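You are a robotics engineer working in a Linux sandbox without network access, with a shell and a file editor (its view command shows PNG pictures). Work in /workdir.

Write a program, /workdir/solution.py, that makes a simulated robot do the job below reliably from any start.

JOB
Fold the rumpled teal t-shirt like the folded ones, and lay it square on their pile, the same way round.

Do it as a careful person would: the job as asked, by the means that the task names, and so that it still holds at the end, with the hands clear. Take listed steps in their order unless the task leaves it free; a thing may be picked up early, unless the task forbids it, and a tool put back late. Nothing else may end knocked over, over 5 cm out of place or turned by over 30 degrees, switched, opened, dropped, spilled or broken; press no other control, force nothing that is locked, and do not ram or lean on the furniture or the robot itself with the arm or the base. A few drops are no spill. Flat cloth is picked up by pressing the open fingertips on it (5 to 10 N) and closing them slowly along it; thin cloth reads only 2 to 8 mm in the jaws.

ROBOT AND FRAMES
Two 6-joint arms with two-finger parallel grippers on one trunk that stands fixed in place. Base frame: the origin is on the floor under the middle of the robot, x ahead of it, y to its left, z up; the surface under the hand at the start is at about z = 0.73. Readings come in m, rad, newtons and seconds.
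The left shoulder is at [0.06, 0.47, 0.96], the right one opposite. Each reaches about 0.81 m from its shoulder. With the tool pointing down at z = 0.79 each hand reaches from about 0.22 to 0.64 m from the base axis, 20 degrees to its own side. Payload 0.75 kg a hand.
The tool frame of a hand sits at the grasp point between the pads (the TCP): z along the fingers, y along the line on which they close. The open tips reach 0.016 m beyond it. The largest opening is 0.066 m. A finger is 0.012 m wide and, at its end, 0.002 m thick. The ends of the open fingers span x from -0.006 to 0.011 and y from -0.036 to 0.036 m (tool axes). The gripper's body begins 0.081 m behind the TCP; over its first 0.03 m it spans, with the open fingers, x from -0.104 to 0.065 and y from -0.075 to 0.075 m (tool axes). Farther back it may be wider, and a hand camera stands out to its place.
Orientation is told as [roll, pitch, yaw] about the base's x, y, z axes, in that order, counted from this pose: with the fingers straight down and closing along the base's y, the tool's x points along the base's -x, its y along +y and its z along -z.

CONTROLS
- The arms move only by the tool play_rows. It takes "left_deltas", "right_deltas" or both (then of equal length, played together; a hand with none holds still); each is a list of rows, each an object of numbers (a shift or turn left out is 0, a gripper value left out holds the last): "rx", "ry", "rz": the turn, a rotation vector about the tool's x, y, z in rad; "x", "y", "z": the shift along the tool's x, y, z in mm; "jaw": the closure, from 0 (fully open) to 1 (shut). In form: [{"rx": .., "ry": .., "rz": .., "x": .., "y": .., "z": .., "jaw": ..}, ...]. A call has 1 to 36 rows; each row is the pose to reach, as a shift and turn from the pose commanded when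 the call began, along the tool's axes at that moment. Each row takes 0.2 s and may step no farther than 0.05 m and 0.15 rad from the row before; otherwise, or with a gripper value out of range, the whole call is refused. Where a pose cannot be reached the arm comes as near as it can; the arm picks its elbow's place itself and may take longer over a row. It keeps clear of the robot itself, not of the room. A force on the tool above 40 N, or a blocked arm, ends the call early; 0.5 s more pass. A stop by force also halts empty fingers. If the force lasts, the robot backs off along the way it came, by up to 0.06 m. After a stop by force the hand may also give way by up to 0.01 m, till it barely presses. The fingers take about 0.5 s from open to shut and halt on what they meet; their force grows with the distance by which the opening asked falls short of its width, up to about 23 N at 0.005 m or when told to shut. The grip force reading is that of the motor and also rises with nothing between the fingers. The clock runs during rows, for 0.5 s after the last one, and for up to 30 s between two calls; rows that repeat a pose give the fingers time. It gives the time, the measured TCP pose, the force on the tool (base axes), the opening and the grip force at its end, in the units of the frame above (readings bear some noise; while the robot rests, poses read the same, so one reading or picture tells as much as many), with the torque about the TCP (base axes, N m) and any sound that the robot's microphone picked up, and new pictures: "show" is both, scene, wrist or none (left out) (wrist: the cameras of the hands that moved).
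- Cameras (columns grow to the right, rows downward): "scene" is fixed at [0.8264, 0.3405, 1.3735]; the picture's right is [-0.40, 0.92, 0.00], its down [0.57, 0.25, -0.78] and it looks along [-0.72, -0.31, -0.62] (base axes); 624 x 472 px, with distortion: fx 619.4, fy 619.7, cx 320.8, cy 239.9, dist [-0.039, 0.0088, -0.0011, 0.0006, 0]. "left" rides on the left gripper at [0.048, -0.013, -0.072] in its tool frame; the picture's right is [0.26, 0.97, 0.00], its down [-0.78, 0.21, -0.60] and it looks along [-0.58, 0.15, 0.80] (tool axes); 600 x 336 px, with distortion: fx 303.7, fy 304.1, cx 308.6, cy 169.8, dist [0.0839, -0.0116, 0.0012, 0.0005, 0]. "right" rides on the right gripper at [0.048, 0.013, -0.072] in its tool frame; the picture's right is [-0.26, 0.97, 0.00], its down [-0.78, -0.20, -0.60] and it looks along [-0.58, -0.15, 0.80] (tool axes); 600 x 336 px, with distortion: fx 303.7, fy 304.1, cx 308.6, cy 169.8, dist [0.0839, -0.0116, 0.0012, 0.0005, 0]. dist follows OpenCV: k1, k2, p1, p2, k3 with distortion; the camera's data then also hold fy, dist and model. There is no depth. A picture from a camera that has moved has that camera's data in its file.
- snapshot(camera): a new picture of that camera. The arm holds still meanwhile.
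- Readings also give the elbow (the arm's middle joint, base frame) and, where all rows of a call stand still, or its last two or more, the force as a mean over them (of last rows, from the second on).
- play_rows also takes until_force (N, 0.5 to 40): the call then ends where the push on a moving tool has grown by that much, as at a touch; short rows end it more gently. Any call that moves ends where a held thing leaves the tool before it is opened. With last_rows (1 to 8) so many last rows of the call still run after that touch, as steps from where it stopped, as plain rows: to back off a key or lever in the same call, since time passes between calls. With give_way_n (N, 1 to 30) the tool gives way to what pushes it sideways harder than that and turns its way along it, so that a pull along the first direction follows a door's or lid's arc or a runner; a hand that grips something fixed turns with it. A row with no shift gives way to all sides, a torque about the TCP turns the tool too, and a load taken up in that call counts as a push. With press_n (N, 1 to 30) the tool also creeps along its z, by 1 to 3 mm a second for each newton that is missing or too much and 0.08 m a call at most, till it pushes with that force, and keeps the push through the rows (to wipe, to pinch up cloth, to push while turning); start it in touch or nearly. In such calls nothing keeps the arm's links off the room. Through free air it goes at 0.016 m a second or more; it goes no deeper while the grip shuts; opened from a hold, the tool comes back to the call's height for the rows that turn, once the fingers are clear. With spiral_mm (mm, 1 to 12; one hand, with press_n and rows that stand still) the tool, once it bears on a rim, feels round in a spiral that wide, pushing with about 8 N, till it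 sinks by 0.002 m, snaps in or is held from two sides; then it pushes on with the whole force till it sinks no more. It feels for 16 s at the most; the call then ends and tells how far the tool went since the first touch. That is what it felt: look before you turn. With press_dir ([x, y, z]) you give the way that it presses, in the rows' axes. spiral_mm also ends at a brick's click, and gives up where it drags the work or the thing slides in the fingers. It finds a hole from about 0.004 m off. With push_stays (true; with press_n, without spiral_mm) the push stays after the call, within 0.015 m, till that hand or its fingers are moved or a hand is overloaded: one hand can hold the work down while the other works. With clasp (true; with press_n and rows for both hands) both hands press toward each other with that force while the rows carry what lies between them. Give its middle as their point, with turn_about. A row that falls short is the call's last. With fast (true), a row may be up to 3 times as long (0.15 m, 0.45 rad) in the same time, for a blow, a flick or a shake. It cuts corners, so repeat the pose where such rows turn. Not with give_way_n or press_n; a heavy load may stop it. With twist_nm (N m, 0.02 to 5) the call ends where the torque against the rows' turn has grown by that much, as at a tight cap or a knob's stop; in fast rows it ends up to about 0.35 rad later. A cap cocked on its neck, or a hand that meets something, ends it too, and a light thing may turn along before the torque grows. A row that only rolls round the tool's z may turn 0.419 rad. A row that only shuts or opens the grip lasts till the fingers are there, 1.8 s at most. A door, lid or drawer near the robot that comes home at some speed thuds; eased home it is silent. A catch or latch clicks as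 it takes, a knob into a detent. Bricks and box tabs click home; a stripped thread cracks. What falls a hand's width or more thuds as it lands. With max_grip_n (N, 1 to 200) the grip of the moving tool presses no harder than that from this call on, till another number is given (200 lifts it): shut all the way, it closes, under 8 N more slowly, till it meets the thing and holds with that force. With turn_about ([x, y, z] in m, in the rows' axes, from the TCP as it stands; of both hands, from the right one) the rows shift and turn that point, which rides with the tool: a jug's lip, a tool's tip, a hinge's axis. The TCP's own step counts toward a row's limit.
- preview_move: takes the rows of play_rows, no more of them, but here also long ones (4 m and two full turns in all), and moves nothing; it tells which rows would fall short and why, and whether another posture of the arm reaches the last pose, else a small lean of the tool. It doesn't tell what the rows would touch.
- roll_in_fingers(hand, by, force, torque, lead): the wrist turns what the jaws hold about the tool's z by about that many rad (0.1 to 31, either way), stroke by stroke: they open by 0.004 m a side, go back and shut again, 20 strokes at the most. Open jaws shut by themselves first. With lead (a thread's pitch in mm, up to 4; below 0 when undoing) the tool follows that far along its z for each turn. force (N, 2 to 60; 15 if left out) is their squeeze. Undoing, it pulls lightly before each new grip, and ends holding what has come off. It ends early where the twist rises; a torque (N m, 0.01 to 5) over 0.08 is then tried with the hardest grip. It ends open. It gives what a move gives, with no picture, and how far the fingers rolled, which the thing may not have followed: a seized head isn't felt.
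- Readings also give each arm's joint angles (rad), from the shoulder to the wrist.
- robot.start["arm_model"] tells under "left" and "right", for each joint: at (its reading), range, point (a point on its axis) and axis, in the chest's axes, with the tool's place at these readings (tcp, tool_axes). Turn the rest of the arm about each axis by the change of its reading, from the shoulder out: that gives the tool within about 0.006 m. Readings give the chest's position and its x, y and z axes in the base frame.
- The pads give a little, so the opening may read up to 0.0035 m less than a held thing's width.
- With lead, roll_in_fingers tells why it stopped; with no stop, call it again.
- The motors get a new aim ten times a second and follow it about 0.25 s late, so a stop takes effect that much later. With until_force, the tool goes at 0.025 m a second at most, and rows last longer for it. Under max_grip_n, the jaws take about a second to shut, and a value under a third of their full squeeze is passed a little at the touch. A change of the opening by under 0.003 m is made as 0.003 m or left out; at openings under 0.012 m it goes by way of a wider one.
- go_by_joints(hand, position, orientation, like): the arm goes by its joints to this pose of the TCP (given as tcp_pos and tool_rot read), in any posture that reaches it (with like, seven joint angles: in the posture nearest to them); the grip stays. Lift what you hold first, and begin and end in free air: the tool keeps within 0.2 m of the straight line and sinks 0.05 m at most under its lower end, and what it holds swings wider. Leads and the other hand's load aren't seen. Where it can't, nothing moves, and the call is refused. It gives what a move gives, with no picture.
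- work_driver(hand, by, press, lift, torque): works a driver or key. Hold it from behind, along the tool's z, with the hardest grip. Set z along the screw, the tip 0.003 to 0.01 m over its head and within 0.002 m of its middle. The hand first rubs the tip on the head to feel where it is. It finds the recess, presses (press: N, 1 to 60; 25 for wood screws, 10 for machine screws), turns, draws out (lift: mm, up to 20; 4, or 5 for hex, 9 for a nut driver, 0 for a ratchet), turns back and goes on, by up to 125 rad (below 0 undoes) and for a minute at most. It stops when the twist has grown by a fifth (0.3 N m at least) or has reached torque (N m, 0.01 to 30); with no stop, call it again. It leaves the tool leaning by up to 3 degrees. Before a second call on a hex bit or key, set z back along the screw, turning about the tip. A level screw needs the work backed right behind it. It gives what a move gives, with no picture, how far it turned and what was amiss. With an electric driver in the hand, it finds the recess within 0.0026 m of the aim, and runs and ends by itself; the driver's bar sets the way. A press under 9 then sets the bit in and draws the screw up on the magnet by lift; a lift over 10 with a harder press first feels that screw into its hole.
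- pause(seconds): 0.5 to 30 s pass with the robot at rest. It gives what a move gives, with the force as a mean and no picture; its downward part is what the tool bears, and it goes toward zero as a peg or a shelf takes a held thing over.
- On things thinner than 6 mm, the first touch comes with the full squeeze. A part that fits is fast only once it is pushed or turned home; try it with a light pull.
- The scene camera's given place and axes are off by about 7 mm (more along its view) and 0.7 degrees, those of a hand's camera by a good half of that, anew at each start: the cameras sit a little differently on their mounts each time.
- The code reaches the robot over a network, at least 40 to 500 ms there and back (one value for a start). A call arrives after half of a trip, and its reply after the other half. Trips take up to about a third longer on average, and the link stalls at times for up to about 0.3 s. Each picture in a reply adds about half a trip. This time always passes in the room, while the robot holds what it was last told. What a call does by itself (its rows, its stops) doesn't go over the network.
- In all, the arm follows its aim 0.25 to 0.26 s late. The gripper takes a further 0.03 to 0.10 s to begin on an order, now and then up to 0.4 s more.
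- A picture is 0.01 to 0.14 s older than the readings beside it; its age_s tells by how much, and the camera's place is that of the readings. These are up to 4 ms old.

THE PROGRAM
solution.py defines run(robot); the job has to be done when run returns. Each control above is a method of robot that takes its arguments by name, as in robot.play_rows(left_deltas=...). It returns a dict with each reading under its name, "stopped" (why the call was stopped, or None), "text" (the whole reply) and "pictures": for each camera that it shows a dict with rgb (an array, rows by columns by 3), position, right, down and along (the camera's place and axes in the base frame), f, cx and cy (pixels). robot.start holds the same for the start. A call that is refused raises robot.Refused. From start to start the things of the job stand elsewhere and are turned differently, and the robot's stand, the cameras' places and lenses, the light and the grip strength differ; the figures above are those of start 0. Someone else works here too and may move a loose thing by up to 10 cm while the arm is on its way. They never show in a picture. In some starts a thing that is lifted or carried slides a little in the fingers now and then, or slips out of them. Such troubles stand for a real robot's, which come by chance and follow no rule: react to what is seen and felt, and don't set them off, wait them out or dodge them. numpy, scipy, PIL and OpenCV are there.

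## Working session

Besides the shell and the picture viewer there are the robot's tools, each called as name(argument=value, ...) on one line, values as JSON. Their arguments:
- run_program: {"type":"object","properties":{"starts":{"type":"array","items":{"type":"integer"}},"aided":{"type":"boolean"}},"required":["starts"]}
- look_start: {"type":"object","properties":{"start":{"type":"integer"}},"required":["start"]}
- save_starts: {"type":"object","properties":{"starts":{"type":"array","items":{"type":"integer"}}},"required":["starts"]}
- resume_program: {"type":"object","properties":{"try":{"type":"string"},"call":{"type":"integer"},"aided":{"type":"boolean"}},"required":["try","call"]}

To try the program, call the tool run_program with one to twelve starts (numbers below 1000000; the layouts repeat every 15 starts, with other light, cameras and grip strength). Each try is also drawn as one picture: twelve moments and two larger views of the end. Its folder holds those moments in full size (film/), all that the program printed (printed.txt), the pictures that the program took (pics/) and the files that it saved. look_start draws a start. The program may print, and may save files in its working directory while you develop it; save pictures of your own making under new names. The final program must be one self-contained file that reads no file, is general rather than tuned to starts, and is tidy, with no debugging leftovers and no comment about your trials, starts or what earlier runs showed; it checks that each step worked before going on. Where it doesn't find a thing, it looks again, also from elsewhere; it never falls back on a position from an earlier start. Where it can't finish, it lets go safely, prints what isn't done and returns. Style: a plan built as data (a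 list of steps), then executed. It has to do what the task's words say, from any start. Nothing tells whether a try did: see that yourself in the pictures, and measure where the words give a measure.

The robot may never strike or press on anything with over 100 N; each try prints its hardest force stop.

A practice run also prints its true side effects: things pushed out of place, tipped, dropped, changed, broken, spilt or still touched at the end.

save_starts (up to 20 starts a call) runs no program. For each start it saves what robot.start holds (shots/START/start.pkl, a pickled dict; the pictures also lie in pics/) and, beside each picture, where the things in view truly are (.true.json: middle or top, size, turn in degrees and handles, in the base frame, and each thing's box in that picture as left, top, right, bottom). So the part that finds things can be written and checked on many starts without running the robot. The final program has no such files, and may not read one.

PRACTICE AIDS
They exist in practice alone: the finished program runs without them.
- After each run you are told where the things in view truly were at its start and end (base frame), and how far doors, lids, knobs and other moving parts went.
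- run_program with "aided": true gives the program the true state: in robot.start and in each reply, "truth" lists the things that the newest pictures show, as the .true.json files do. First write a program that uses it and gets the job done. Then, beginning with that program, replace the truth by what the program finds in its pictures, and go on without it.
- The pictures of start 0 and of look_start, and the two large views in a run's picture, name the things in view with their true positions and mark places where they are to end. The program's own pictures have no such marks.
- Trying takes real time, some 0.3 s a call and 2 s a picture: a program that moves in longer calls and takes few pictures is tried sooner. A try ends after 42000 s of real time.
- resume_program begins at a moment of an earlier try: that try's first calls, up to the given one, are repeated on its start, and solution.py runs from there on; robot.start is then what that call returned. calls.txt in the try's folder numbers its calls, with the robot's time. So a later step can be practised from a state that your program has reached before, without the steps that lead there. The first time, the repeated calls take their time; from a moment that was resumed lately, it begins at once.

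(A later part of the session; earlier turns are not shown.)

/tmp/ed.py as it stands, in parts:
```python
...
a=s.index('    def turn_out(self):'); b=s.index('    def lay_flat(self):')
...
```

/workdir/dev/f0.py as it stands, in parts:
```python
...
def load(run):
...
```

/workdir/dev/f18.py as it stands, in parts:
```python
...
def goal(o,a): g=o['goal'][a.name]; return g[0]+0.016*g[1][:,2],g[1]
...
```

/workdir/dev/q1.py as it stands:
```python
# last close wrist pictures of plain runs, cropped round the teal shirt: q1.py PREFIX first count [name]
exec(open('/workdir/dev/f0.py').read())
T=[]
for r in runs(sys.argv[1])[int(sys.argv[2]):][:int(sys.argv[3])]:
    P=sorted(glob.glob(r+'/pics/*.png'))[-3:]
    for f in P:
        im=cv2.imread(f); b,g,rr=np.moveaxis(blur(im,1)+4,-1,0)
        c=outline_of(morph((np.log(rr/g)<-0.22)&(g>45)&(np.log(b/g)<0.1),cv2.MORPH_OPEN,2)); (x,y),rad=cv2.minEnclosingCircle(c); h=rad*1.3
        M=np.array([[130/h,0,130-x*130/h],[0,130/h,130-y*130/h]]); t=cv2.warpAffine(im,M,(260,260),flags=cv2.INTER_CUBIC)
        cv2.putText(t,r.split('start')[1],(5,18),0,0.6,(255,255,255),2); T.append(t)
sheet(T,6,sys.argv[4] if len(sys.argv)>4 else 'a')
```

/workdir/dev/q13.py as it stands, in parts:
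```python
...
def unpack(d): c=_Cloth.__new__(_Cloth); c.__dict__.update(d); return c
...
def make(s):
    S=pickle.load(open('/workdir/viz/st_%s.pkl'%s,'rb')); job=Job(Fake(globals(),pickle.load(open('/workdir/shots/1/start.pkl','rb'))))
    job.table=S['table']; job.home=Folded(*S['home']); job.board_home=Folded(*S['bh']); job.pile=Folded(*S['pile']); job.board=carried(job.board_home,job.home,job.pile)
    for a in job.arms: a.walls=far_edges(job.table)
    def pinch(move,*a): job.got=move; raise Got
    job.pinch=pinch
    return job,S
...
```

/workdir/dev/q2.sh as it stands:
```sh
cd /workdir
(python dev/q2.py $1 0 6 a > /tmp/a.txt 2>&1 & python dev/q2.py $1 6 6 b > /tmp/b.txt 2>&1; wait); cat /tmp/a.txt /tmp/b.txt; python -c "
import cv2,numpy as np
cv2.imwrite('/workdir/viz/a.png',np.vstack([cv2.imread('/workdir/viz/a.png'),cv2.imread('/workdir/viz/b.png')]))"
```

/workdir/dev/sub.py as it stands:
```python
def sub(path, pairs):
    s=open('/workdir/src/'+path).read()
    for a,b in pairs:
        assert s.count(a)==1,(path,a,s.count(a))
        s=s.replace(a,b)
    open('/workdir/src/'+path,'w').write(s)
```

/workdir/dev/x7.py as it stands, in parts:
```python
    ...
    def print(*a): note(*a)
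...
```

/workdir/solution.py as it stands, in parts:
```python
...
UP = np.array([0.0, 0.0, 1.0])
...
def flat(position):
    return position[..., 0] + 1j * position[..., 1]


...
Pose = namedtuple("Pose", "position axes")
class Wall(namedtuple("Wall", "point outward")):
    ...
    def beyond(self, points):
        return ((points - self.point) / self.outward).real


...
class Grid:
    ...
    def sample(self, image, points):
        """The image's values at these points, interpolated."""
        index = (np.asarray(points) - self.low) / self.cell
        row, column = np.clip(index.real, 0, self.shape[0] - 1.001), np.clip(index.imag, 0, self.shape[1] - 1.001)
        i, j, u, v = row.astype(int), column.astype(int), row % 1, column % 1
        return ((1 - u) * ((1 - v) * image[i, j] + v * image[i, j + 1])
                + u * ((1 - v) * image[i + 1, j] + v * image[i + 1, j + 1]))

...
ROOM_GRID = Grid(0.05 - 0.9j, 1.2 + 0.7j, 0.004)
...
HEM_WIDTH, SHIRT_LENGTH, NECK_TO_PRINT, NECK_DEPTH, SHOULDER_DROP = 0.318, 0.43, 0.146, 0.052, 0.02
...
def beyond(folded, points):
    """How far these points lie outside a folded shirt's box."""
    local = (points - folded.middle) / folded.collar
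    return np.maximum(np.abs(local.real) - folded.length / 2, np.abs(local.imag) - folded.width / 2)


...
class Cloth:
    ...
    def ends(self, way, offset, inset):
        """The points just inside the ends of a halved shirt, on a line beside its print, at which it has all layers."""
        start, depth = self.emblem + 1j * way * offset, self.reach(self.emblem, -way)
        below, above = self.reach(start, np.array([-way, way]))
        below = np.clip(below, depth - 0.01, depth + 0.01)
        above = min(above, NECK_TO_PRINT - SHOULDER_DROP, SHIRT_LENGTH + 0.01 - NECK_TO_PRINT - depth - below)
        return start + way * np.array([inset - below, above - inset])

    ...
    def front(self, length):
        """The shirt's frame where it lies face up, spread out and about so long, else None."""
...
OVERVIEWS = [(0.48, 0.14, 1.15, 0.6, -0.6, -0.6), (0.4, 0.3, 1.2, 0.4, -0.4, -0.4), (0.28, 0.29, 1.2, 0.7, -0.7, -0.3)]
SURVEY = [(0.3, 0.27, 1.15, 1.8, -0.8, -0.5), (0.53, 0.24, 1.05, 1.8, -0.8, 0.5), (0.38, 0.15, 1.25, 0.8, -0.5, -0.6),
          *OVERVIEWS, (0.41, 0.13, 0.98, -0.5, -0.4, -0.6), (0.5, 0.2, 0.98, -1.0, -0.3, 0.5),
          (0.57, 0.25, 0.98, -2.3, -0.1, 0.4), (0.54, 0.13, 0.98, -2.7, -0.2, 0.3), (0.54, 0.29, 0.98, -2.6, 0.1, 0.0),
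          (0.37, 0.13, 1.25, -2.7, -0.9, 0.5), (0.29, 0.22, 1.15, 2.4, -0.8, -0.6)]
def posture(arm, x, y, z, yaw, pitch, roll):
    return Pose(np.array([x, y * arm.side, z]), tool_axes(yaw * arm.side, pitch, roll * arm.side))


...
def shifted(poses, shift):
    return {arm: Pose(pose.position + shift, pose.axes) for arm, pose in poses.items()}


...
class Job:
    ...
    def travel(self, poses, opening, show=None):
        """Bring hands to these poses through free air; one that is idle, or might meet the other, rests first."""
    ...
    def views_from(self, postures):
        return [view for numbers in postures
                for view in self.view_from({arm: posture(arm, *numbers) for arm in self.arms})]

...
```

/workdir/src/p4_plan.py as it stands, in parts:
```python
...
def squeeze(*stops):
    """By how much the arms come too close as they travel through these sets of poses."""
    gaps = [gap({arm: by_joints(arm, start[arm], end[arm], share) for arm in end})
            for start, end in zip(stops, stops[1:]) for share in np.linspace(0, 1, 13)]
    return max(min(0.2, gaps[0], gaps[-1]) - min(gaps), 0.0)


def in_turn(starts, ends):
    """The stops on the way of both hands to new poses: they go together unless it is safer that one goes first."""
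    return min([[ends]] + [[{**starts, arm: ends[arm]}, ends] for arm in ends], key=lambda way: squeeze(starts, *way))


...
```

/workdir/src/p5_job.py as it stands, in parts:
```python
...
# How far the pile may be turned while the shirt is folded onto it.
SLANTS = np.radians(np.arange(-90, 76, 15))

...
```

```bash
cd /workdir; python - <<'E'
exec(open('/workdir/dev/sub.py').read())
sub('p5_job.py',[('SLANTS = np.radians(np.arange(-90, 76, 15))','SLANTS = np.radians(np.r_[-90, -60:76:15])')])
E
ls -d runs/011* | sed 's/.*start//' | tr '\n' ' '; timeout 570 bash dev/g1.sh 109 105 112 106 119 114 113 110
```

```text
105 106 107 108 109 110 111 112 113 114 115 116 rim 4s 105 eff 2.6  3.2+5 (4s)  3.0+4 (4s)  2.0+0 (6s)  2.5+10 (25s)
     <1790 0.54,-0.14 110> [Dr2 0.63,-0.21 50] <624 0.54,-0.14 110> [Pr1 0.73,-0.23 81] <805 0.54,-0.14 110> [Dr4 0.60,-0.19 107] <80 0.54,-0.14 110> [Dr1 0.54,-0.15 110] clear 0.034  2.7+1 (2s)  2.1+0 (1s)  38.5+2 (2s)   BAD row left 0 [ 0.584 -0.044  0.808] [-0.78  1.22  0.52  0.04  0.65 -0.06] 0.598

     <12 0.76,-0.23 50> [Pr1 0.63,-0.15 89] <12 0.76,-0.23 50> [Pr3 0.75,-0.22 81] <12 0.76,-0.23 50> [Dr1 0.65,-0.19 52] <12 0.76,-0.23 50> [Pr4 0.76,-0.23 51] home True 0.010  bad 15 t 375 mem 399
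rim 3s 106 eff 0.4  0.7+0 (3s)  0.6+0 (3s)  1.1+0 (5s)  0.5+4 (23s)
     <529 0.44,-0.20 -47> [Dr1 0.38,-0.26 -18] <64 0.44,-0.20 -47> [Dl2 0.43,-0.20 -40] clear 0.030  3.8+0 (1s)  0.4+0 (1s)  6.4+1 (2s)
     <12 0.43,-0.36 -2> [Pl2 0.40,-0.26 -18] <12 0.43,-0.36 -2> [Pr1 0.43,-0.36 -2] home True 0.006  bad 0 t 284 mem 423
rim 3s 109 eff 1.0  1.4+7 (3s)  0.8+7 (4s)  2.0+0 (5s)  1.2+19 (26s)
     <3437 0.44,-0.16 -44> [Dr1 0.64,-0.37 41] <2053 0.44,-0.16 -44> [Dr1 0.54,-0.29 17] <627 0.44,-0.16 -44> [Dr1 0.45,-0.19 -1] <49 0.44,-0.16 -44> [Dl1 0.49,-0.19 -7] <74 0.44,-0.16 -44> [Pr2 0.52,-0.27 -2] <255 0.44,-0.16 -44> [Dr1 0.45,-0.19 -9] <24 0.44,-0.16 -44> [Pr1 0.52,-0.23 -28] <72 0.44,-0.16 -44> [Pr3 0.45,-0.17 -50] clear 0.024  6.7+1 (1s)  0.5+0 (0s)  0.9+1 (1s)
     <12 0.80,-0.35 46> [Pr1 0.55,-0.27 -33] <12 0.80,-0.35 46> [Pr1 0.65,-0.31 -6] <12 0.80,-0.35 46> [Pr2 0.76,-0.28 22] <12 0.80,-0.35 46> [Dr2 0.71,-0.30 28] <12 0.80,-0.35 46> [Pr1 0.80,-0.35 51] home True 0.005  bad 0 t 459 mem 425
rim 3s 112 eff 5.3  5.9+8 (3s)  0.8+7 (3s)  1.6+0 (5s)  1.8+19 (23s)
     <3358 0.44,-0.16 -42> [Dr1 0.63,-0.34 30] <1859 0.44,-0.16 -42> [Dr1 0.50,-0.26 13] <353 0.44,-0.16 -42> [Dr1 0.47,-0.20 -1] <64 0.46,-0.18 -42> [Pr3 0.48,-0.24 -3] <149 0.44,-0.16 -42> [Dr1 0.46,-0.20 -9] <41 0.44,-0.16 -42> [Pr1 0.52,-0.23 -29] <77 0.44,-0.16 -42> [Pr1 0.53,-0.24 -33] <97 0.44,-0.16 -42> [Pr2 0.45,-0.18 -50] <1 0.44,-0.16 -42> clear 0.020  11.5+1 (1s)  0.5+0 (0s)  1.0+1 (1s)
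     <12 0.77,-0.37 48> [Pr2 0.54,-0.22 -24] <12 0.77,-0.37 48> [Pr2 0.64,-0.24 4] <12 0.77,-0.37 48> [Pr2 0.68,-0.32 30] <12 0.77,-0.37 48> [Pr1 0.77,-0.37 45] home True 0.004  bad 0 t 436 mem 430
rim 3s 110 eff 0.2  0.5+0 (3s)  0.4+0 (4s)  1.1+0 (6s)  0.8+7 (22s)
     <1837 0.40,-0.20 -57> [Dr1 0.44,-0.43 -26] <683 0.44,-0.20 -42> [Dr1 0.40,-0.28 -21] <82 0.44,-0.20 -42> [Dr1 0.41,-0.27 -25] <60 0.44,-0.20 -42> [Dl3 0.43,-0.21 -40] clear 0.030  1.3+0 (1s)  0.6+0 (1s)  5.7+0 (2s)
     <12 0.39,-0.51 2> [Pl2 0.41,-0.27 -18] <12 0.39,-0.51 3> [Pr1 0.43,-0.38 2] <12 0.39,-0.51 3> [Pr1 0.39,-0.51 3] home True 0.001  bad 0 t 336 mem 399
rim 3s 113 eff 2.2  2.5+0 (4s)  1.0+0 (3s)  1.1+0 (5s)  0.5+3 (23s)
     <297 0.44,-0.20 -43> [Dr1 0.40,-0.24 -21] <44 0.44,-0.20 -43> [Dl2 0.44,-0.20 -36] clear 0.033  4.0+0 (1s)  0.4+0 (0s)  6.1+1 (1s)
     <12 0.38,-0.30 2> [Pl2 0.42,-0.26 -15] <12 0.38,-0.30 2> [Dr1 0.38,-0.24 -9] <12 0.38,-0.30 2> [Pr1 0.37,-0.30 3] home True 0.004  bad 0 t 300 mem 423
rim 3s 114 eff 0.0  0.2+0 (3s)  0.4+0 (4s)  1.1+0 (5s)  1.0+7 (23s)
     <1648 0.44,-0.20 -47> [Dr1 0.41,-0.34 -4] <410 0.44,-0.20 -47> [Dr2 0.42,-0.24 -28] <30 0.44,-0.20 -47> [Pr1 0.47,-0.31 -43] <145 0.44,-0.20 -47> [Pr1 0.44,-0.21 -47] clear 0.029  1.0+0 (1s)  0.6+0 (1s)  4.2+0 (2s)
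     <12 0.38,-0.50 -2> [Pl5 0.40,-0.30 -20] <12 0.38,-0.50 -2> [Pr1 0.38,-0.43 -1] <12 0.38,-0.50 -2> [Pr1 0.38,-0.50 -2] home True 0.005  bad 0 t 338 mem 426
```

View /workdir/viz/a.png

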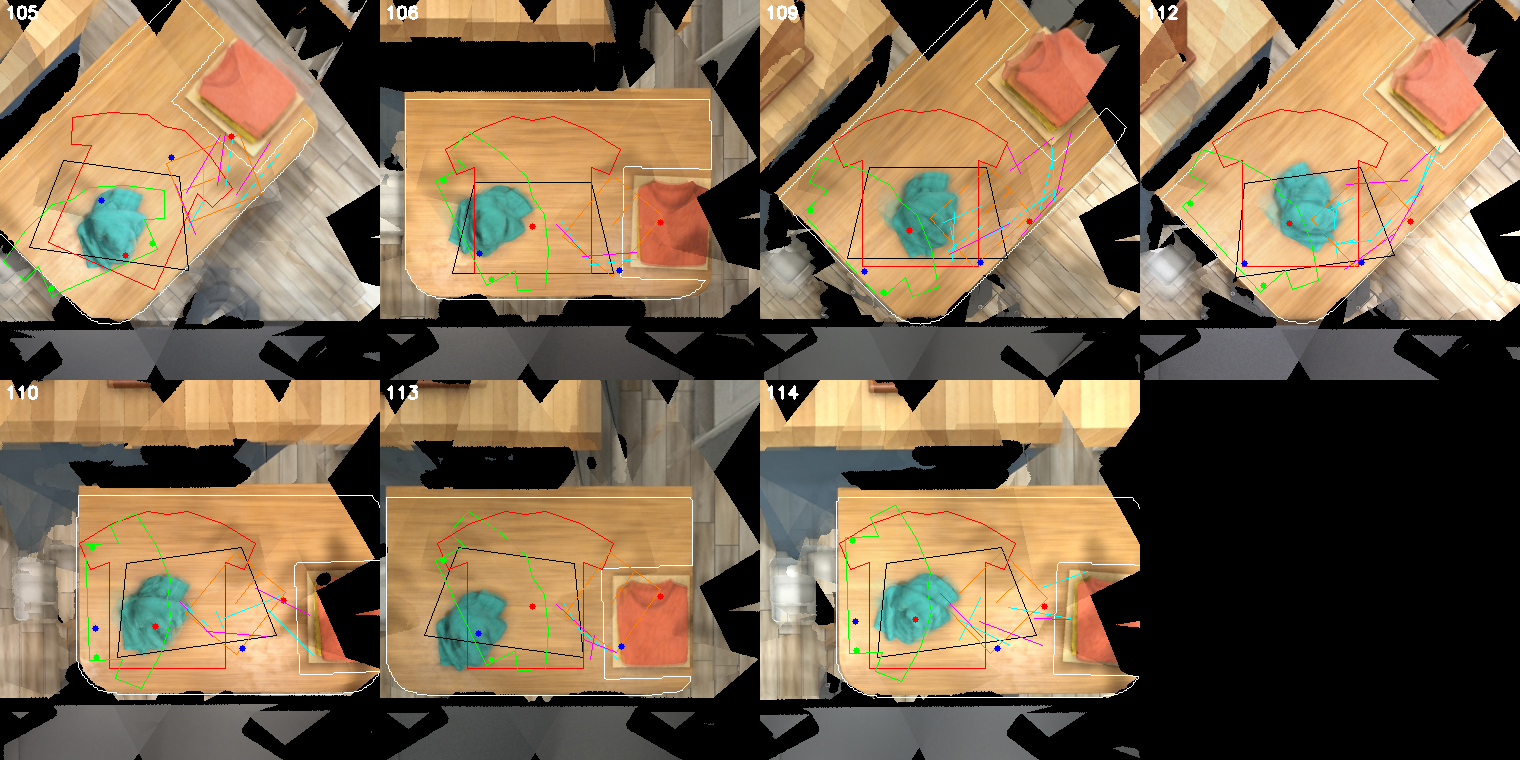

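```bash
cd /workdir; cat > /tmp/r8.py <<'E'
exec(open('/workdir/dev/q13.py').read().split("if __name__")[0])
for s in ('204','214','225','203'):
  for step in ('shake_out','halve','stack'):
    for loser in ('left','right'):
        job,S=make(s); f=job.body.robot; del job.pinch; _Cloth.has_moved=lambda s,*v:False; job.views_from(OVERVIEWS[-1:])
        if step!='stack': job.pile=job.home; job.board=job.board_home
        job.cloth=unpack(S['half' if step!='halve' else 'flat']); job.front=job.cloth.front(SHIRT_LENGTH); job.half=job.cloth.front(SHIRT_LENGTH/2+0.01)
        if step=='halve': continue
        inner=f.play_rows; P=job.pinch; on=[0]; ends=[]
        def pinch(*a): 
            try: P(*a)
            except Setback: pass
            on[0]=1
        def play(**k):
            o=inner(**k)
            if on[0]: o[loser+'_gripper_width']=0.0
            return o
        f.play_rows=play; job.pinch=pinch; L=job.let_go
        job.let_go=lambda arms,*a:(ends.append([(x.name,flat(x.goal.position).round(2),round(float(ROOM_GRID.sample(job.table,flat(x.goal.position))),2),round(float(beyond(job.board,flat(x.goal.position))),2)) for x in arms]),L(arms,*a))
        try: getattr(job,step)()
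        except Setback as e: print(s,step,loser,e,ends,'bad',f.bad,flush=True)
A=job.arms; M=pickle.load(open('/tmp/m304.pkl','rb'))[0]; goal=shifted({a:Pose(*M[0][a.name]) for a in A},0.14*UP); rests={a:posture(a,*OVERVIEWS[-1]) for a in A}
print(len(in_turn(rests,goal)),squeeze(rests,*in_turn(rests,goal)),squeeze(rests,goal),len(in_turn(goal,rests)))
job.travel(rests,0.05); t=f.t; job.travel(goal,0.05); print(f.t-t); job.views_from(SURVEY); print(f.t-t,f.bad)
E
python /tmp/r8.py 2>&1 | cut -c1-200; awk 'length>120{print FILENAME": "FNR}' src/p*.py; cat src/p*.py > solution.py; python -c "import solution"
```

```text
204 shake_out left the shirt slipped out of one hand [[('right', np.complex128(0.36-0.13j), 0.19, 0.26)]] bad 0
204 shake_out right the shirt slipped out of one hand [[('left', np.complex128(0.36-0.13j), 0.19, 0.27)]] bad 0
204 stack left the shirt slipped out of one hand [[('right', np.complex128(0.48+0.05j), 0.17, 0.11)]] bad 0
204 stack right the shirt slipped out of one hand [[('left', np.complex128(0.48+0.06j), 0.16, 0.12)]] bad 0
214 shake_out left the shirt slipped out of one hand [[('right', np.complex128(0.39-0.01j), 0.19, 0.42)]] bad 0
214 shake_out right the shirt slipped out of one hand [[('left', np.complex128(0.39-0.01j), 0.19, 0.42)]] bad 0
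   BAD row right 7 [0.453 0.146 0.782] [ 0.99  1.25  0.56  0.1   0.59 -0.15] 0.596
   BAD row right 0 [0.453 0.146 0.782] [ 0.99  1.25  0.56  0.1   0.59 -0.15] 0.596
   BAD row right 1 [0.453 0.146 0.794] [ 0.99  1.22  0.57  0.1   0.6  -0.14] 0.595
214 stack left the shirt slipped out of one hand [[('right', np.complex128(0.45+0.15j), 0.14, 0.14)]] bad 3
214 stack right the shirt slipped out of one hand [[('left', np.complex128(0.46+0.16j), 0.14, 0.15)]] bad 0
225 shake_out left the shirt slipped out of one hand [[('right', np.complex128(0.41+0.1j), 0.19, 0.38)]] bad 0
225 shake_out right the shirt slipped out of one hand [[('left', np.complex128(0.41+0.11j), 0.2, 0.39)]] bad 0
225 stack left the shirt slipped out of one hand [[('right', np.complex128(0.36+0.13j), 0.18, 0.19)]] bad 0
225 stack right the shirt slipped out of one hand [[('left', np.complex128(0.36+0.13j), 0.18, 0.19)]] bad 0
203 shake_out left the shirt slipped out of one hand [[('right', np.complex128(0.36+0.03j), 0.19, 0.23)]] bad 0
203 shake_out right the shirt slipped out of one hand [[('left', np.complex128(0.36+0.04j), 0.19, 0.23)]] bad 0
203 stack left the shirt slipped out of one hand [[('right', np.complex128(0.38+0.15j), 0.21, 0.17)]] bad 0
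203 stack right the shirt slipped out of one hand [[('left', np.complex128(0.39+0.16j), 0.21, 0.17)]] bad 0
2 0.0 0.034314519307061794 2
7.399999999999999
45.4 0
```

run_program(starts=[319,334,349,364,322,337,330,329,324,313,316,317])

```text
start 319: the program ran to its end; ended at 719 s after 198 calls; force stops 0; side effects: none; picture: runs/051_start319/film.png
truly, at the start (base frame, m): small teal t-shirt middle [0.448, -0.013, 0.762], its own corners (two of the hem, then the upper outer ends) [[0.386, -0.063, 0.731], [0.441, -0.014, 0.731], [0.546, -0.064, 0.731], [0.359, 0.017, 0.731]], the middle of its top edge [0.529, 0.017, 0.735], 21% lying open
truly, at the end (base frame, m): small teal t-shirt middle [0.792, -0.373, 0.792], its own corners (two of the hem, then the upper outer ends) [[0.814, -0.304, 0.788], [0.853, -0.322, 0.782], [0.778, -0.354, 0.782], [0.792, -0.335, 0.781]], the middle of its top edge [0.868, -0.281, 0.781], 31% lying open
truly, parts that move: coffee mill drawer slides from 0 (shut) to 70 (open) mm: -0 at the start, -0 to -0 on the way, -0 at the end; pepper mill crank turns from 0 (shut) to 360 (open) degrees: 0 at the start, 0 to 0 on the way, 0 at the end
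shake it out until its hem shows
lay it flat and face up
fold it in half
draw the pile within reach of both hands
lay it on the pile with one side folded under
fold the other side under
pat it flat
slide the pile back to its place
Done: the shirt lies folded on the pile.

start 334: the program ran to its end; ended at 776 s after 218 calls; force stops 0; side effects: none; picture: runs/051_start334/film.png
truly, at the start (base frame, m): small teal t-shirt middle [0.448, -0.013, 0.762], its own corners (two of the hem, then the upper outer ends) [[0.386, -0.063, 0.731], [0.441, -0.014, 0.731], [0.546, -0.064, 0.731], [0.359, 0.017, 0.731]], the middle of its top edge [0.529, 0.017, 0.735], 21% lying open
truly, at the end (base frame, m): small teal t-shirt middle [0.803, -0.349, 0.792], its own corners (two of the hem, then the upper outer ends) [[0.836, -0.27, 0.786], [0.878, -0.297, 0.781], [0.784, -0.319, 0.784], [0.81, -0.313, 0.789]], the middle of its top edge [0.885, -0.273, 0.782], 29% lying open
truly, parts that move: coffee mill drawer slides from 0 (shut) to 70 (open) mm: -0 at the start, -0 to -0 on the way, -0 at the end; pepper mill crank turns from 0 (shut) to 360 (open) degrees: 0 at the start, 0 to 0 on the way, 0 at the end
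shake it out until its hem shows
lay it flat and face up
fold it in half
draw the pile within reach of both hands
lay it on the pile with one side folded under
fold the other side under
pat it flat
slide the pile back to its place
Done: the shirt lies folded on the pile.

start 349: the program ran to its end; ended at 1874 s after 510 calls; force stops 2, the hardest at 43 N; side effects: none; picture: runs/051_start349/film.png
truly, at the start (base frame, m): small teal t-shirt middle [0.448, -0.013, 0.762], its own corners (two of the hem, then the upper outer ends) [[0.386, -0.063, 0.731], [0.441, -0.014, 0.731], [0.546, -0.064, 0.731], [0.359, 0.017, 0.731]], the middle of its top edge [0.529, 0.017, 0.735], 21% lying open
truly, at the end (base frame, m): small teal t-shirt middle [0.785, -0.363, 0.794], its own corners (two of the hem, then the upper outer ends) [[0.857, -0.296, 0.781], [0.853, -0.362, 0.792], [0.837, -0.396, 0.79], [0.84, -0.37, 0.78]], the middle of its top edge [0.887, -0.295, 0.79], 29% lying open
truly, parts that move: coffee mill drawer slides from 0 (shut) to 70 (open) mm: -0 at the start, -0 to -0 on the way, -0 at the end; pepper mill crank turns from 0 (shut) to 360 (open) degrees: 0 at the start, 0 to 0 on the way, 0 at the end
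shake it out until its hem shows
lay it flat and face up
fold it in half
draw the pile within reach of both hands
lay it on the pile with one side folded under
fold the other side under
  setback: the hands cannot get at the shirt
fold the other side under
  setback: the hands cannot get at the shirt
fold the other side under
  setback: the hands cannot get at the shirt
fold the other side under
  setback: the hands cannot get at the shirt
fold the other side under
  setback: the hands cannot get at the shirt
fold the other side under
  setback: the hands cannot get at the shirt
lay it on the pile with one side folded under
  setback: the hands cannot do that from here
bring the shirt within reach of both hands
bring the shirt within reach of both hands
shake it out until its hem shows
lay it flat and face up
  setback: the hands cannot do that from here
shake it by other corners if the first pair did not help
  setback: the shirt slipped out
bring the shirt within reach of both hands
shake it out until its hem shows
shake it by other corners if the first pair did not help
lay it flat and face up
shake it out until its hem shows
shake it by other corners if the first pair did not help
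shake it out until its hem shows
string it out if nothing else helped
shake it out until its hem shows
lay it flat and face up
lay it flat and face up
fold it in half
draw the pile within reach of both hands
lay it on the pile with one side folded under
fold the other side under
pat it flat
slide the pile back to its place
Done: the shirt lies folded on the pile.

start 364: the program ran to its end; ended at 737 s after 206 calls; force stops 1, the hardest at 40 N; side effects: none; picture: runs/051_start364/film.png
truly, at the start (base frame, m): small teal t-shirt middle [0.448, -0.013, 0.762], its own corners (two of the hem, then the upper outer ends) [[0.386, -0.063, 0.731], [0.441, -0.014, 0.731], [0.546, -0.064, 0.731], [0.359, 0.017, 0.731]], the middle of its top edge [0.529, 0.017, 0.735], 21% lying open
truly, at the end (base frame, m): small teal t-shirt middle [0.788, -0.363, 0.792], its own corners (two of the hem, then the upper outer ends) [[0.761, -0.317, 0.781], [0.877, -0.333, 0.784], [0.795, -0.326, 0.78], [0.774, -0.297, 0.781]], the middle of its top edge [0.872, -0.281, 0.781], 31% lying open
truly, parts that move: coffee mill drawer slides from 0 (shut) to 70 (open) mm: -0 at the start, -0 to -0 on the way, -0 at the end; pepper mill crank turns from 0 (shut) to 360 (open) degrees: 0 at the start, 0 to 0 on the way, 0 at the end
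shake it out until its hem shows
lay it flat and face up
lay it flat and face up
fold it in half
draw the pile within reach of both hands
lay it on the pile with one side folded under
fold the other side under
pat it flat
slide the pile back to its place
Done: the shirt lies folded on the pile.

start 322: the program ran to its end; ended at 642 s after 170 calls; force stops 0; side effects: none; picture: runs/051_start322/film.png
truly, at the start (base frame, m): small teal t-shirt middle [0.47, -0.016, 0.762], its own corners (two of the hem, then the upper outer ends) [[0.445, -0.091, 0.731], [0.464, -0.021, 0.731], [0.58, -0.005, 0.731], [0.378, -0.039, 0.731]], the middle of its top edge [0.521, 0.054, 0.735], 21% lying open
truly, at the end (base frame, m): small teal t-shirt middle [0.77, -0.379, 0.794], its own corners (two of the hem, then the upper outer ends) [[0.832, -0.288, 0.785], [0.829, -0.414, 0.784], [0.825, -0.404, 0.785], [0.785, -0.379, 0.796]], the middle of its top edge [0.85, -0.295, 0.782], 27% lying open
truly, parts that move: coffee mill drawer slides from 0 (shut) to 70 (open) mm: -0 at the start, -0 to -0 on the way, -0 at the end; pepper mill crank turns from 0 (shut) to 360 (open) degrees: 0 at the start, 0 to 0 on the way, 0 at the end
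shake it out until its hem shows
lay it flat and face up
lay it flat and face up
fold it in half
draw the pile within reach of both hands
lay it on the pile with one side folded under
fold the other side under
pat it flat
slide the pile back to its place
Done: the shirt lies folded on the pile.

start 337: the program ran to its end; ended at 783 s after 192 calls; force stops 0; side effects: none; picture: runs/051_start337/film.png
truly, at the start (base frame, m): small teal t-shirt middle [0.47, -0.016, 0.762], its own corners (two of the hem, then the upper outer ends) [[0.445, -0.091, 0.731], [0.464, -0.021, 0.731], [0.58, -0.005, 0.731], [0.378, -0.039, 0.731]], the middle of its top edge [0.521, 0.054, 0.735], 21% lying open
truly, at the end (base frame, m): small teal t-shirt middle [0.776, -0.376, 0.794], its own corners (two of the hem, then the upper outer ends) [[0.835, -0.279, 0.781], [0.84, -0.416, 0.781], [0.826, -0.427, 0.79], [0.8, -0.368, 0.798]], the middle of its top edge [0.858, -0.297, 0.79], 27% lying open
truly, parts that move: coffee mill drawer slides from 0 (shut) to 70 (open) mm: -0 at the start, -0 to -0 on the way, -0 at the end; pepper mill crank turns from 0 (shut) to 360 (open) degrees: 0 at the start, 0 to 0 on the way, 0 at the end
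shake it out until its hem shows
lay it flat and face up
lay it flat and face up
fold it in half
draw the pile within reach of both hands
lay it on the pile with one side folded under
fold the other side under
pat it flat
slide the pile back to its place
Done: the shirt lies folded on the pile.

start 330: the program ran to its end; ended at 681 s after 176 calls; force stops 0; side effects: none; picture: runs/051_start330/film.png
truly, at the start (base frame, m): small teal t-shirt middle [0.417, 0.136, 0.762], its own corners (two of the hem, then the upper outer ends) [[0.346, 0.1, 0.731], [0.409, 0.137, 0.731], [0.502, 0.066, 0.731], [0.335, 0.184, 0.731]], the middle of its top edge [0.503, 0.15, 0.735], 20% lying open
truly, at the end (base frame, m): small teal t-shirt middle [0.769, -0.257, 0.79], its own corners (two of the hem, then the upper outer ends) [[0.785, -0.212, 0.8], [0.869, -0.239, 0.786], [0.778, -0.226, 0.781], [0.782, -0.207, 0.78]], the middle of its top edge [0.848, -0.159, 0.781], 34% lying open
truly, parts that move: coffee mill drawer slides from 0 (shut) to 70 (open) mm: -0 at the start, -0 to -0 on the way, -0 at the end
shake it out until its hem shows
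lay it flat and face up
fold it in half
draw the pile within reach of both hands
lay it on the pile with one side folded under
fold the other side under
pat it flat
slide the pile back to its place
Done: the shirt lies folded on the pile.

start 329: the program ran to its end; ended at 667 s after 167 calls; force stops 0; side effects: none; picture: runs/051_start329/film.png
truly, at the start (base frame, m): small teal t-shirt middle [0.448, -0.113, 0.762], its own corners (two of the hem, then the upper outer ends) [[0.377, -0.147, 0.731], [0.441, -0.113, 0.731], [0.531, -0.186, 0.731], [0.368, -0.063, 0.731]], the middle of its top edge [0.534, -0.102, 0.735], 21% lying open; folded orange t-shirt middle [0.423, -0.559, 0.769], turned -90.0 degrees; folded yellow t-shirt middle [0.433, -0.557, 0.748], turned -93.0 degrees; linen board middle [0.428, -0.555, 0.734], turned -91.0 degrees
truly, at the end (base frame, m): small teal t-shirt middle [0.435, -0.587, 0.791], its own corners (two of the hem, then the upper outer ends) [[0.453, -0.487, 0.781], [0.51, -0.598, 0.781], [0.443, -0.582, 0.787], [0.479, -0.517, 0.791]], the middle of its top edge [0.556, -0.574, 0.779], 31% lying open
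shake it out until its hem shows
lay it flat and face up
fold it in half
draw the pile within reach of both hands
lay it on the pile with one side folded under
fold the other side under
pat it flat
slide the pile back to its place
Done: the shirt lies folded on the pile.

start 324: the program ran to its end; ended at 628 s after 177 calls; force stops 0; side effects: none; picture: runs/051_start324/film.png
truly, at the start (base frame, m): small teal t-shirt middle [0.415, 0.014, 0.762], its own corners (two of the hem, then the upper outer ends) [[0.336, 0.024, 0.731], [0.409, 0.018, 0.731], [0.445, -0.093, 0.731], [0.375, 0.1, 0.731]], the middle of its top edge [0.493, -0.024, 0.735], 21% lying open
truly, at the end (base frame, m): small teal t-shirt middle [0.377, -0.524, 0.793], its own corners (two of the hem, then the upper outer ends) [[0.447, -0.504, 0.783], [0.449, -0.56, 0.785], [0.387, -0.496, 0.791], [0.403, -0.488, 0.78]], the middle of its top edge [0.492, -0.509, 0.78], 29% lying open
shake it out until its hem shows
lay it flat and face up
lay it flat and face up
fold it in half
draw the pile within reach of both hands
lay it on the pile with one side folded under
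fold the other side under
pat it flat
slide the pile back to its place
Done: the shirt lies folded on the pile.

start 313: the program ran to its end; ended at 510 s after 140 calls; force stops 0; side effects: none; picture: runs/051_start313/film.png
truly, at the start (base frame, m): small teal t-shirt middle [0.343, 0.196, 0.762], its own corners (two of the hem, then the upper outer ends) [[0.263, 0.198, 0.731], [0.336, 0.2, 0.731], [0.384, 0.094, 0.731], [0.294, 0.277, 0.731]], the middle of its top edge [0.425, 0.167, 0.735], 21% lying open; folded orange t-shirt middle [0.379, -0.308, 0.769], turned -90.0 degrees; folded yellow t-shirt middle [0.389, -0.305, 0.748], turned -92.0 degrees; linen board middle [0.384, -0.303, 0.734], turned -91.0 degrees
truly, at the end (base frame, m): small teal t-shirt middle [0.385, -0.312, 0.793], its own corners (two of the hem, then the upper outer ends) [[0.444, -0.289, 0.788], [0.465, -0.331, 0.781], [0.404, -0.279, 0.78], [0.399, -0.257, 0.786]], the middle of its top edge [0.506, -0.316, 0.781], 30% lying open; folded orange t-shirt middle [0.395, -0.312, 0.769], turned -90.0 degrees
truly, parts that move: coffee mill drawer slides from 0 (shut) to 70 (open) mm: -0 at the start, -0 to -0 on the way, -0 at the end; pepper mill crank turns from 0 (shut) to 360 (open) degrees: 0 at the start, 0 to 0 on the way, 0 at the end
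shake it out until its hem shows
lay it flat and face up
fold it in half
draw the pile within reach of both hands
lay it on the pile with one side folded under
fold the other side under
pat it flat
slide the pile back to its place
Done: the shirt lies folded on the pile.

start 316: the program ran to its end; ended at 604 s after 161 calls; force stops 0; side effects: none; picture: runs/051_start316/film.png
truly, at the start (base frame, m): small teal t-shirt middle [0.434, 0.141, 0.762], its own corners (two of the hem, then the upper outer ends) [[0.355, 0.149, 0.731], [0.428, 0.145, 0.731], [0.468, 0.035, 0.731], [0.392, 0.225, 0.731]], the middle of its top edge [0.514, 0.105, 0.735], 21% lying open; folded orange t-shirt middle [0.421, -0.362, 0.769], turned -91.0 degrees; folded yellow t-shirt middle [0.431, -0.36, 0.748], turned -94.0 degrees; linen board middle [0.426, -0.357, 0.734], turned -92.0 degrees
truly, at the end (base frame, m): small teal t-shirt middle [0.411, -0.359, 0.792], its own corners (two of the hem, then the upper outer ends) [[0.493, -0.34, 0.784], [0.496, -0.391, 0.781], [0.416, -0.327, 0.787], [0.454, -0.332, 0.78]], the middle of its top edge [0.526, -0.38, 0.78], 30% lying open
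truly, parts that move: coffee mill drawer slides from 0 (shut) to 70 (open) mm: -0 at the start, -0 to -0 on the way, -0 at the end
shake it out until its hem shows
lay it flat and face up
fold it in half
draw the pile within reach of both hands
lay it on the pile with one side folded under
fold the other side under
pat it flat
slide the pile back to its place
Done: the shirt lies folded on the pile.

start 317: the program ran to its end; ended at 661 s after 192 calls; force stops 0; side effects: none; picture: runs/051_start317/film.png
truly, at the start (base frame, m): small teal t-shirt middle [0.329, -0.015, 0.762], its own corners (two of the hem, then the upper outer ends) [[0.251, -0.007, 0.731], [0.323, -0.011, 0.731], [0.362, -0.121, 0.731], [0.288, 0.07, 0.731]], the middle of its top edge [0.408, -0.051, 0.735], 21% lying open
truly, at the end (base frame, m): small teal t-shirt middle [0.361, -0.531, 0.794], its own corners (two of the hem, then the upper outer ends) [[0.384, -0.474, 0.781], [0.443, -0.56, 0.785], [0.381, -0.504, 0.788], [0.386, -0.458, 0.781]], the middle of its top edge [0.48, -0.516, 0.78], 29% lying open
shake it out until its hem shows
lay it flat and face up
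fold it in half
draw the pile within reach of both hands
lay it on the pile with one side folded under
fold the other side under
pat it flat
slide the pile back to its place
Done: the shirt lies folded on the pile.
```

```bash
cd /workdir; cp -r src src_s16; timeout 570 bash dev/q2.sh 051
```

```text
313 cal 26 hem 4 neck 14 R 7 L 4 | size 197x235 turn 2 out 6 | ctr (0.395-0.31j) board 15mm -1deg pile 17mm rel (2-3j)
316 cal 26 hem -2 neck 1 R -4 L 13 | size 194x218 turn 2 out 4 | ctr (0.419-0.36j) board 10mm -7deg pile 11mm rel (7-8j)
317 cal 26 hem 6 neck -11 R 13 L -9 | size 189x220 turn -1 out 2 | ctr (0.368-0.532j) board 8mm -2deg pile 15mm rel (15-7j)
319 cal 26 hem 3 neck -10 R -6 L 13 | size 192x220 turn 2 out 2 | ctr (0.794-0.366j) board 13mm 7deg pile 18mm rel (7-6j)
322 cal 26 hem -9 neck -3 R -12 L 7 | size 181x211 turn -1 out 3 | ctr (0.77-0.38j) board 3mm -0deg pile 7mm rel (-2-3j)
324 cal 26 hem -10 neck 1 R 4 L 3 | size 192x219 turn -0 out 2 | ctr (0.388-0.52j) board 10mm 10deg pile 15mm rel (9-2j)
329 cal 26 hem -6 neck -1 R 9 L -3 | size 192x219 turn -0 out 3 | ctr (0.437-0.575j) board 9mm 2deg pile 23mm rel (13-3j)
330 cal 26 hem 14 neck -7 R 6 L 14 | size 205x231 turn -2 out 7 | ctr (0.762-0.254j) board 8mm 6deg pile 11mm rel (-0-4j)
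334 cal 26 hem -5 neck -5 R 6 L 7 | size 198x216 turn 2 out 2 | ctr (0.806-0.344j) board 14mm -2deg pile 20mm rel (8-4j)
337 cal 26 hem -14 neck 10 R -8 L 2 | size 178x218 turn 1 out 9 | ctr (0.775-0.371j) board 11mm 7deg pile 6mm rel (-1-6j)
349 cal 26 hem 10 neck -7 R -9 L 6 | size 181x223 turn 0 out 10 | ctr (0.79-0.354j) board 11mm -2deg pile 5mm rel (-3-13j)
364 cal 26 hem 15 neck -12 R -4 L 15 | size 198x221 turn 3 out 4 | ctr (0.789-0.363j) board 7mm -3deg pile 14mm rel (7-4j)
```

View /workdir/viz/a.png

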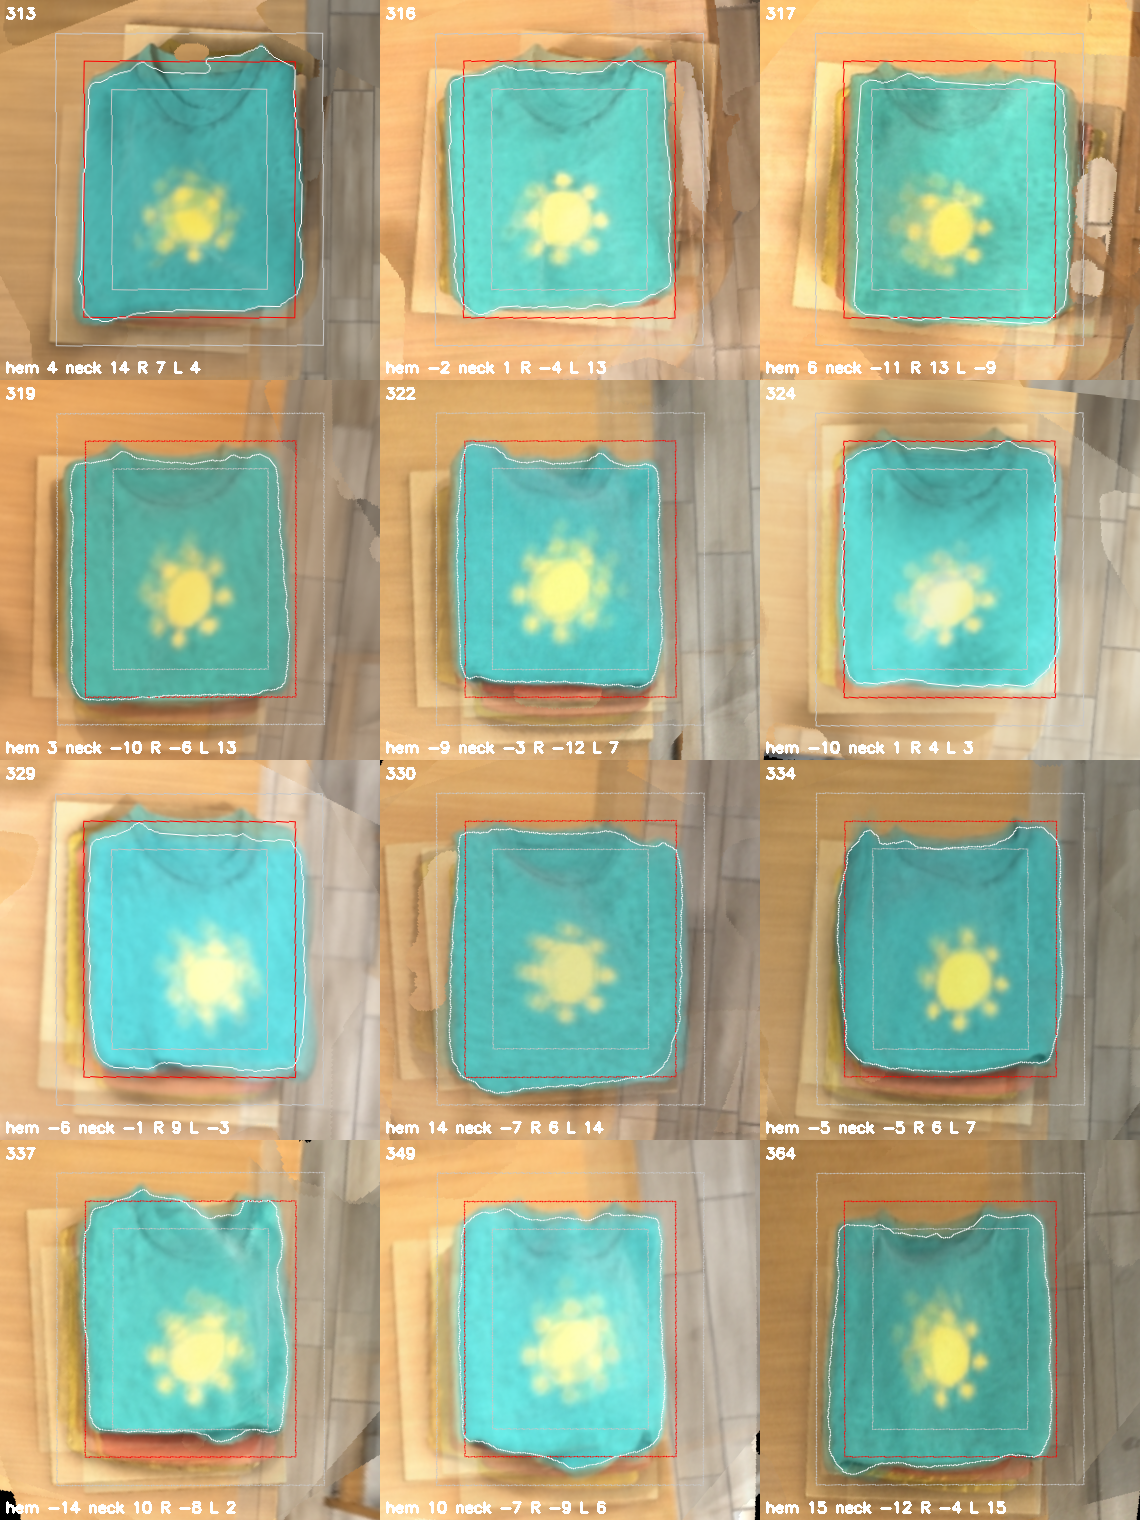

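```bash
cd /workdir; cmp solution.py <(cat src/p*.py) && echo same; python dev/q1.py 051 0 12 b; ls runs/051_start349/pics | grep png | awk -F_ '{printf "%s%s ", $1, substr($2,1,1)}' | cut -c1-2200
```

```text
same
000l 000r 000s 001l 001r 002l 002r 004l 004r 005l 005r 006l 006r 008l 008r 009l 009r 010l 010r 012l 012r 013l 013r 015l 015r 016l 016r 018l 018r 022r 024r 025r 029l 029r 030l 030r 031l 031r 034l 034r 043l 043r 045l 045r 046l 046r 049l 049r 055l 055r 057l 057r 058l 058r 061l 061r 067l 067r 068l 068r 070l 070r 071r 073r 074r 081r 082r 084r 091r 094r 095r 102r 103r 105r 112r 114r 115r 122r 123r 125r 126l 126r 127l 127r 128l 128r 130l 130r 138r 139r 140r 144l 144r 147r 148r 150r 152l 152r 155r 156r 158r 160l 160r 163r 164r 165r 168l 168r 171r 172r 173r 176l 176r 179r 180r 181r 183l 183r 187r 188r 189r 190r 191r 192r 194r 200r 201r 202r 203r 206r 207l 207r 208l 208r 209l 209r 210r 211r 212r 219r 220r 221r 227r 229r 230r 237r 238r 239r 246r 247r 248r 255r 256r 257r 259l 259r 260l 260r 261l 261r 263l 263r 271l 271r 272l 272r 273l 273r 274l 274r 275l 275r 276l 276r 279l 279r 288l 288r 289l 289r 290l 290r 292l 297l 297r 299l 299r 300l 300r 302l 302r 309l 309r 310l 310r 311l 311r 314l 314r 319l 319r 320l 320r 321l 321r 323l 323r 328l 328r 330l 330r 331l 331r 333l 333r 338l 338r 339l 339r 340l 340r 342l 342r 348l 348r 349l 349r 350l 350r 352l 352r 357l 357r 358l 358r 359l 359r 362l 367l 367r 368l 368r 369l 369r 370l 370r 371l 371r 372l 372r 373l 373r 374l 374r 375l 375r 376l 376r 377l 377r 378l 378r 379l 379r 384r 389l 389r 390l 390r 391l 391r 393l 393r 400l 400r 401l 401r 402l 402r 404l 404r 405l 405r 406l 406r 407l 407r 408l 408r 409l 409r 410l 410r 411l 411r 412l 412r 413l 413r 416l 416r 421l 421r 422l 422r 423l 423r 426l 426r 431l 431r 432l 432r 433l 433r 435l 435r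 440l 440r 441l 441r 442l 442r 443r 445r 446r 452r 453r 454r 460r 461r 462r 469r 470r 471r 477r 478r 479r 486r 487r 489r 490l 490r 491l 491r 492l 492r 494l 494r 500r 501r 502r 504l 504r 510r 511r 512r 523r 524r 525r 526r 527r 528r 534r 536r 537r 544r 545r 547r 553r 554r 555r 561r 562r 563r 564r 565r 566r 
```

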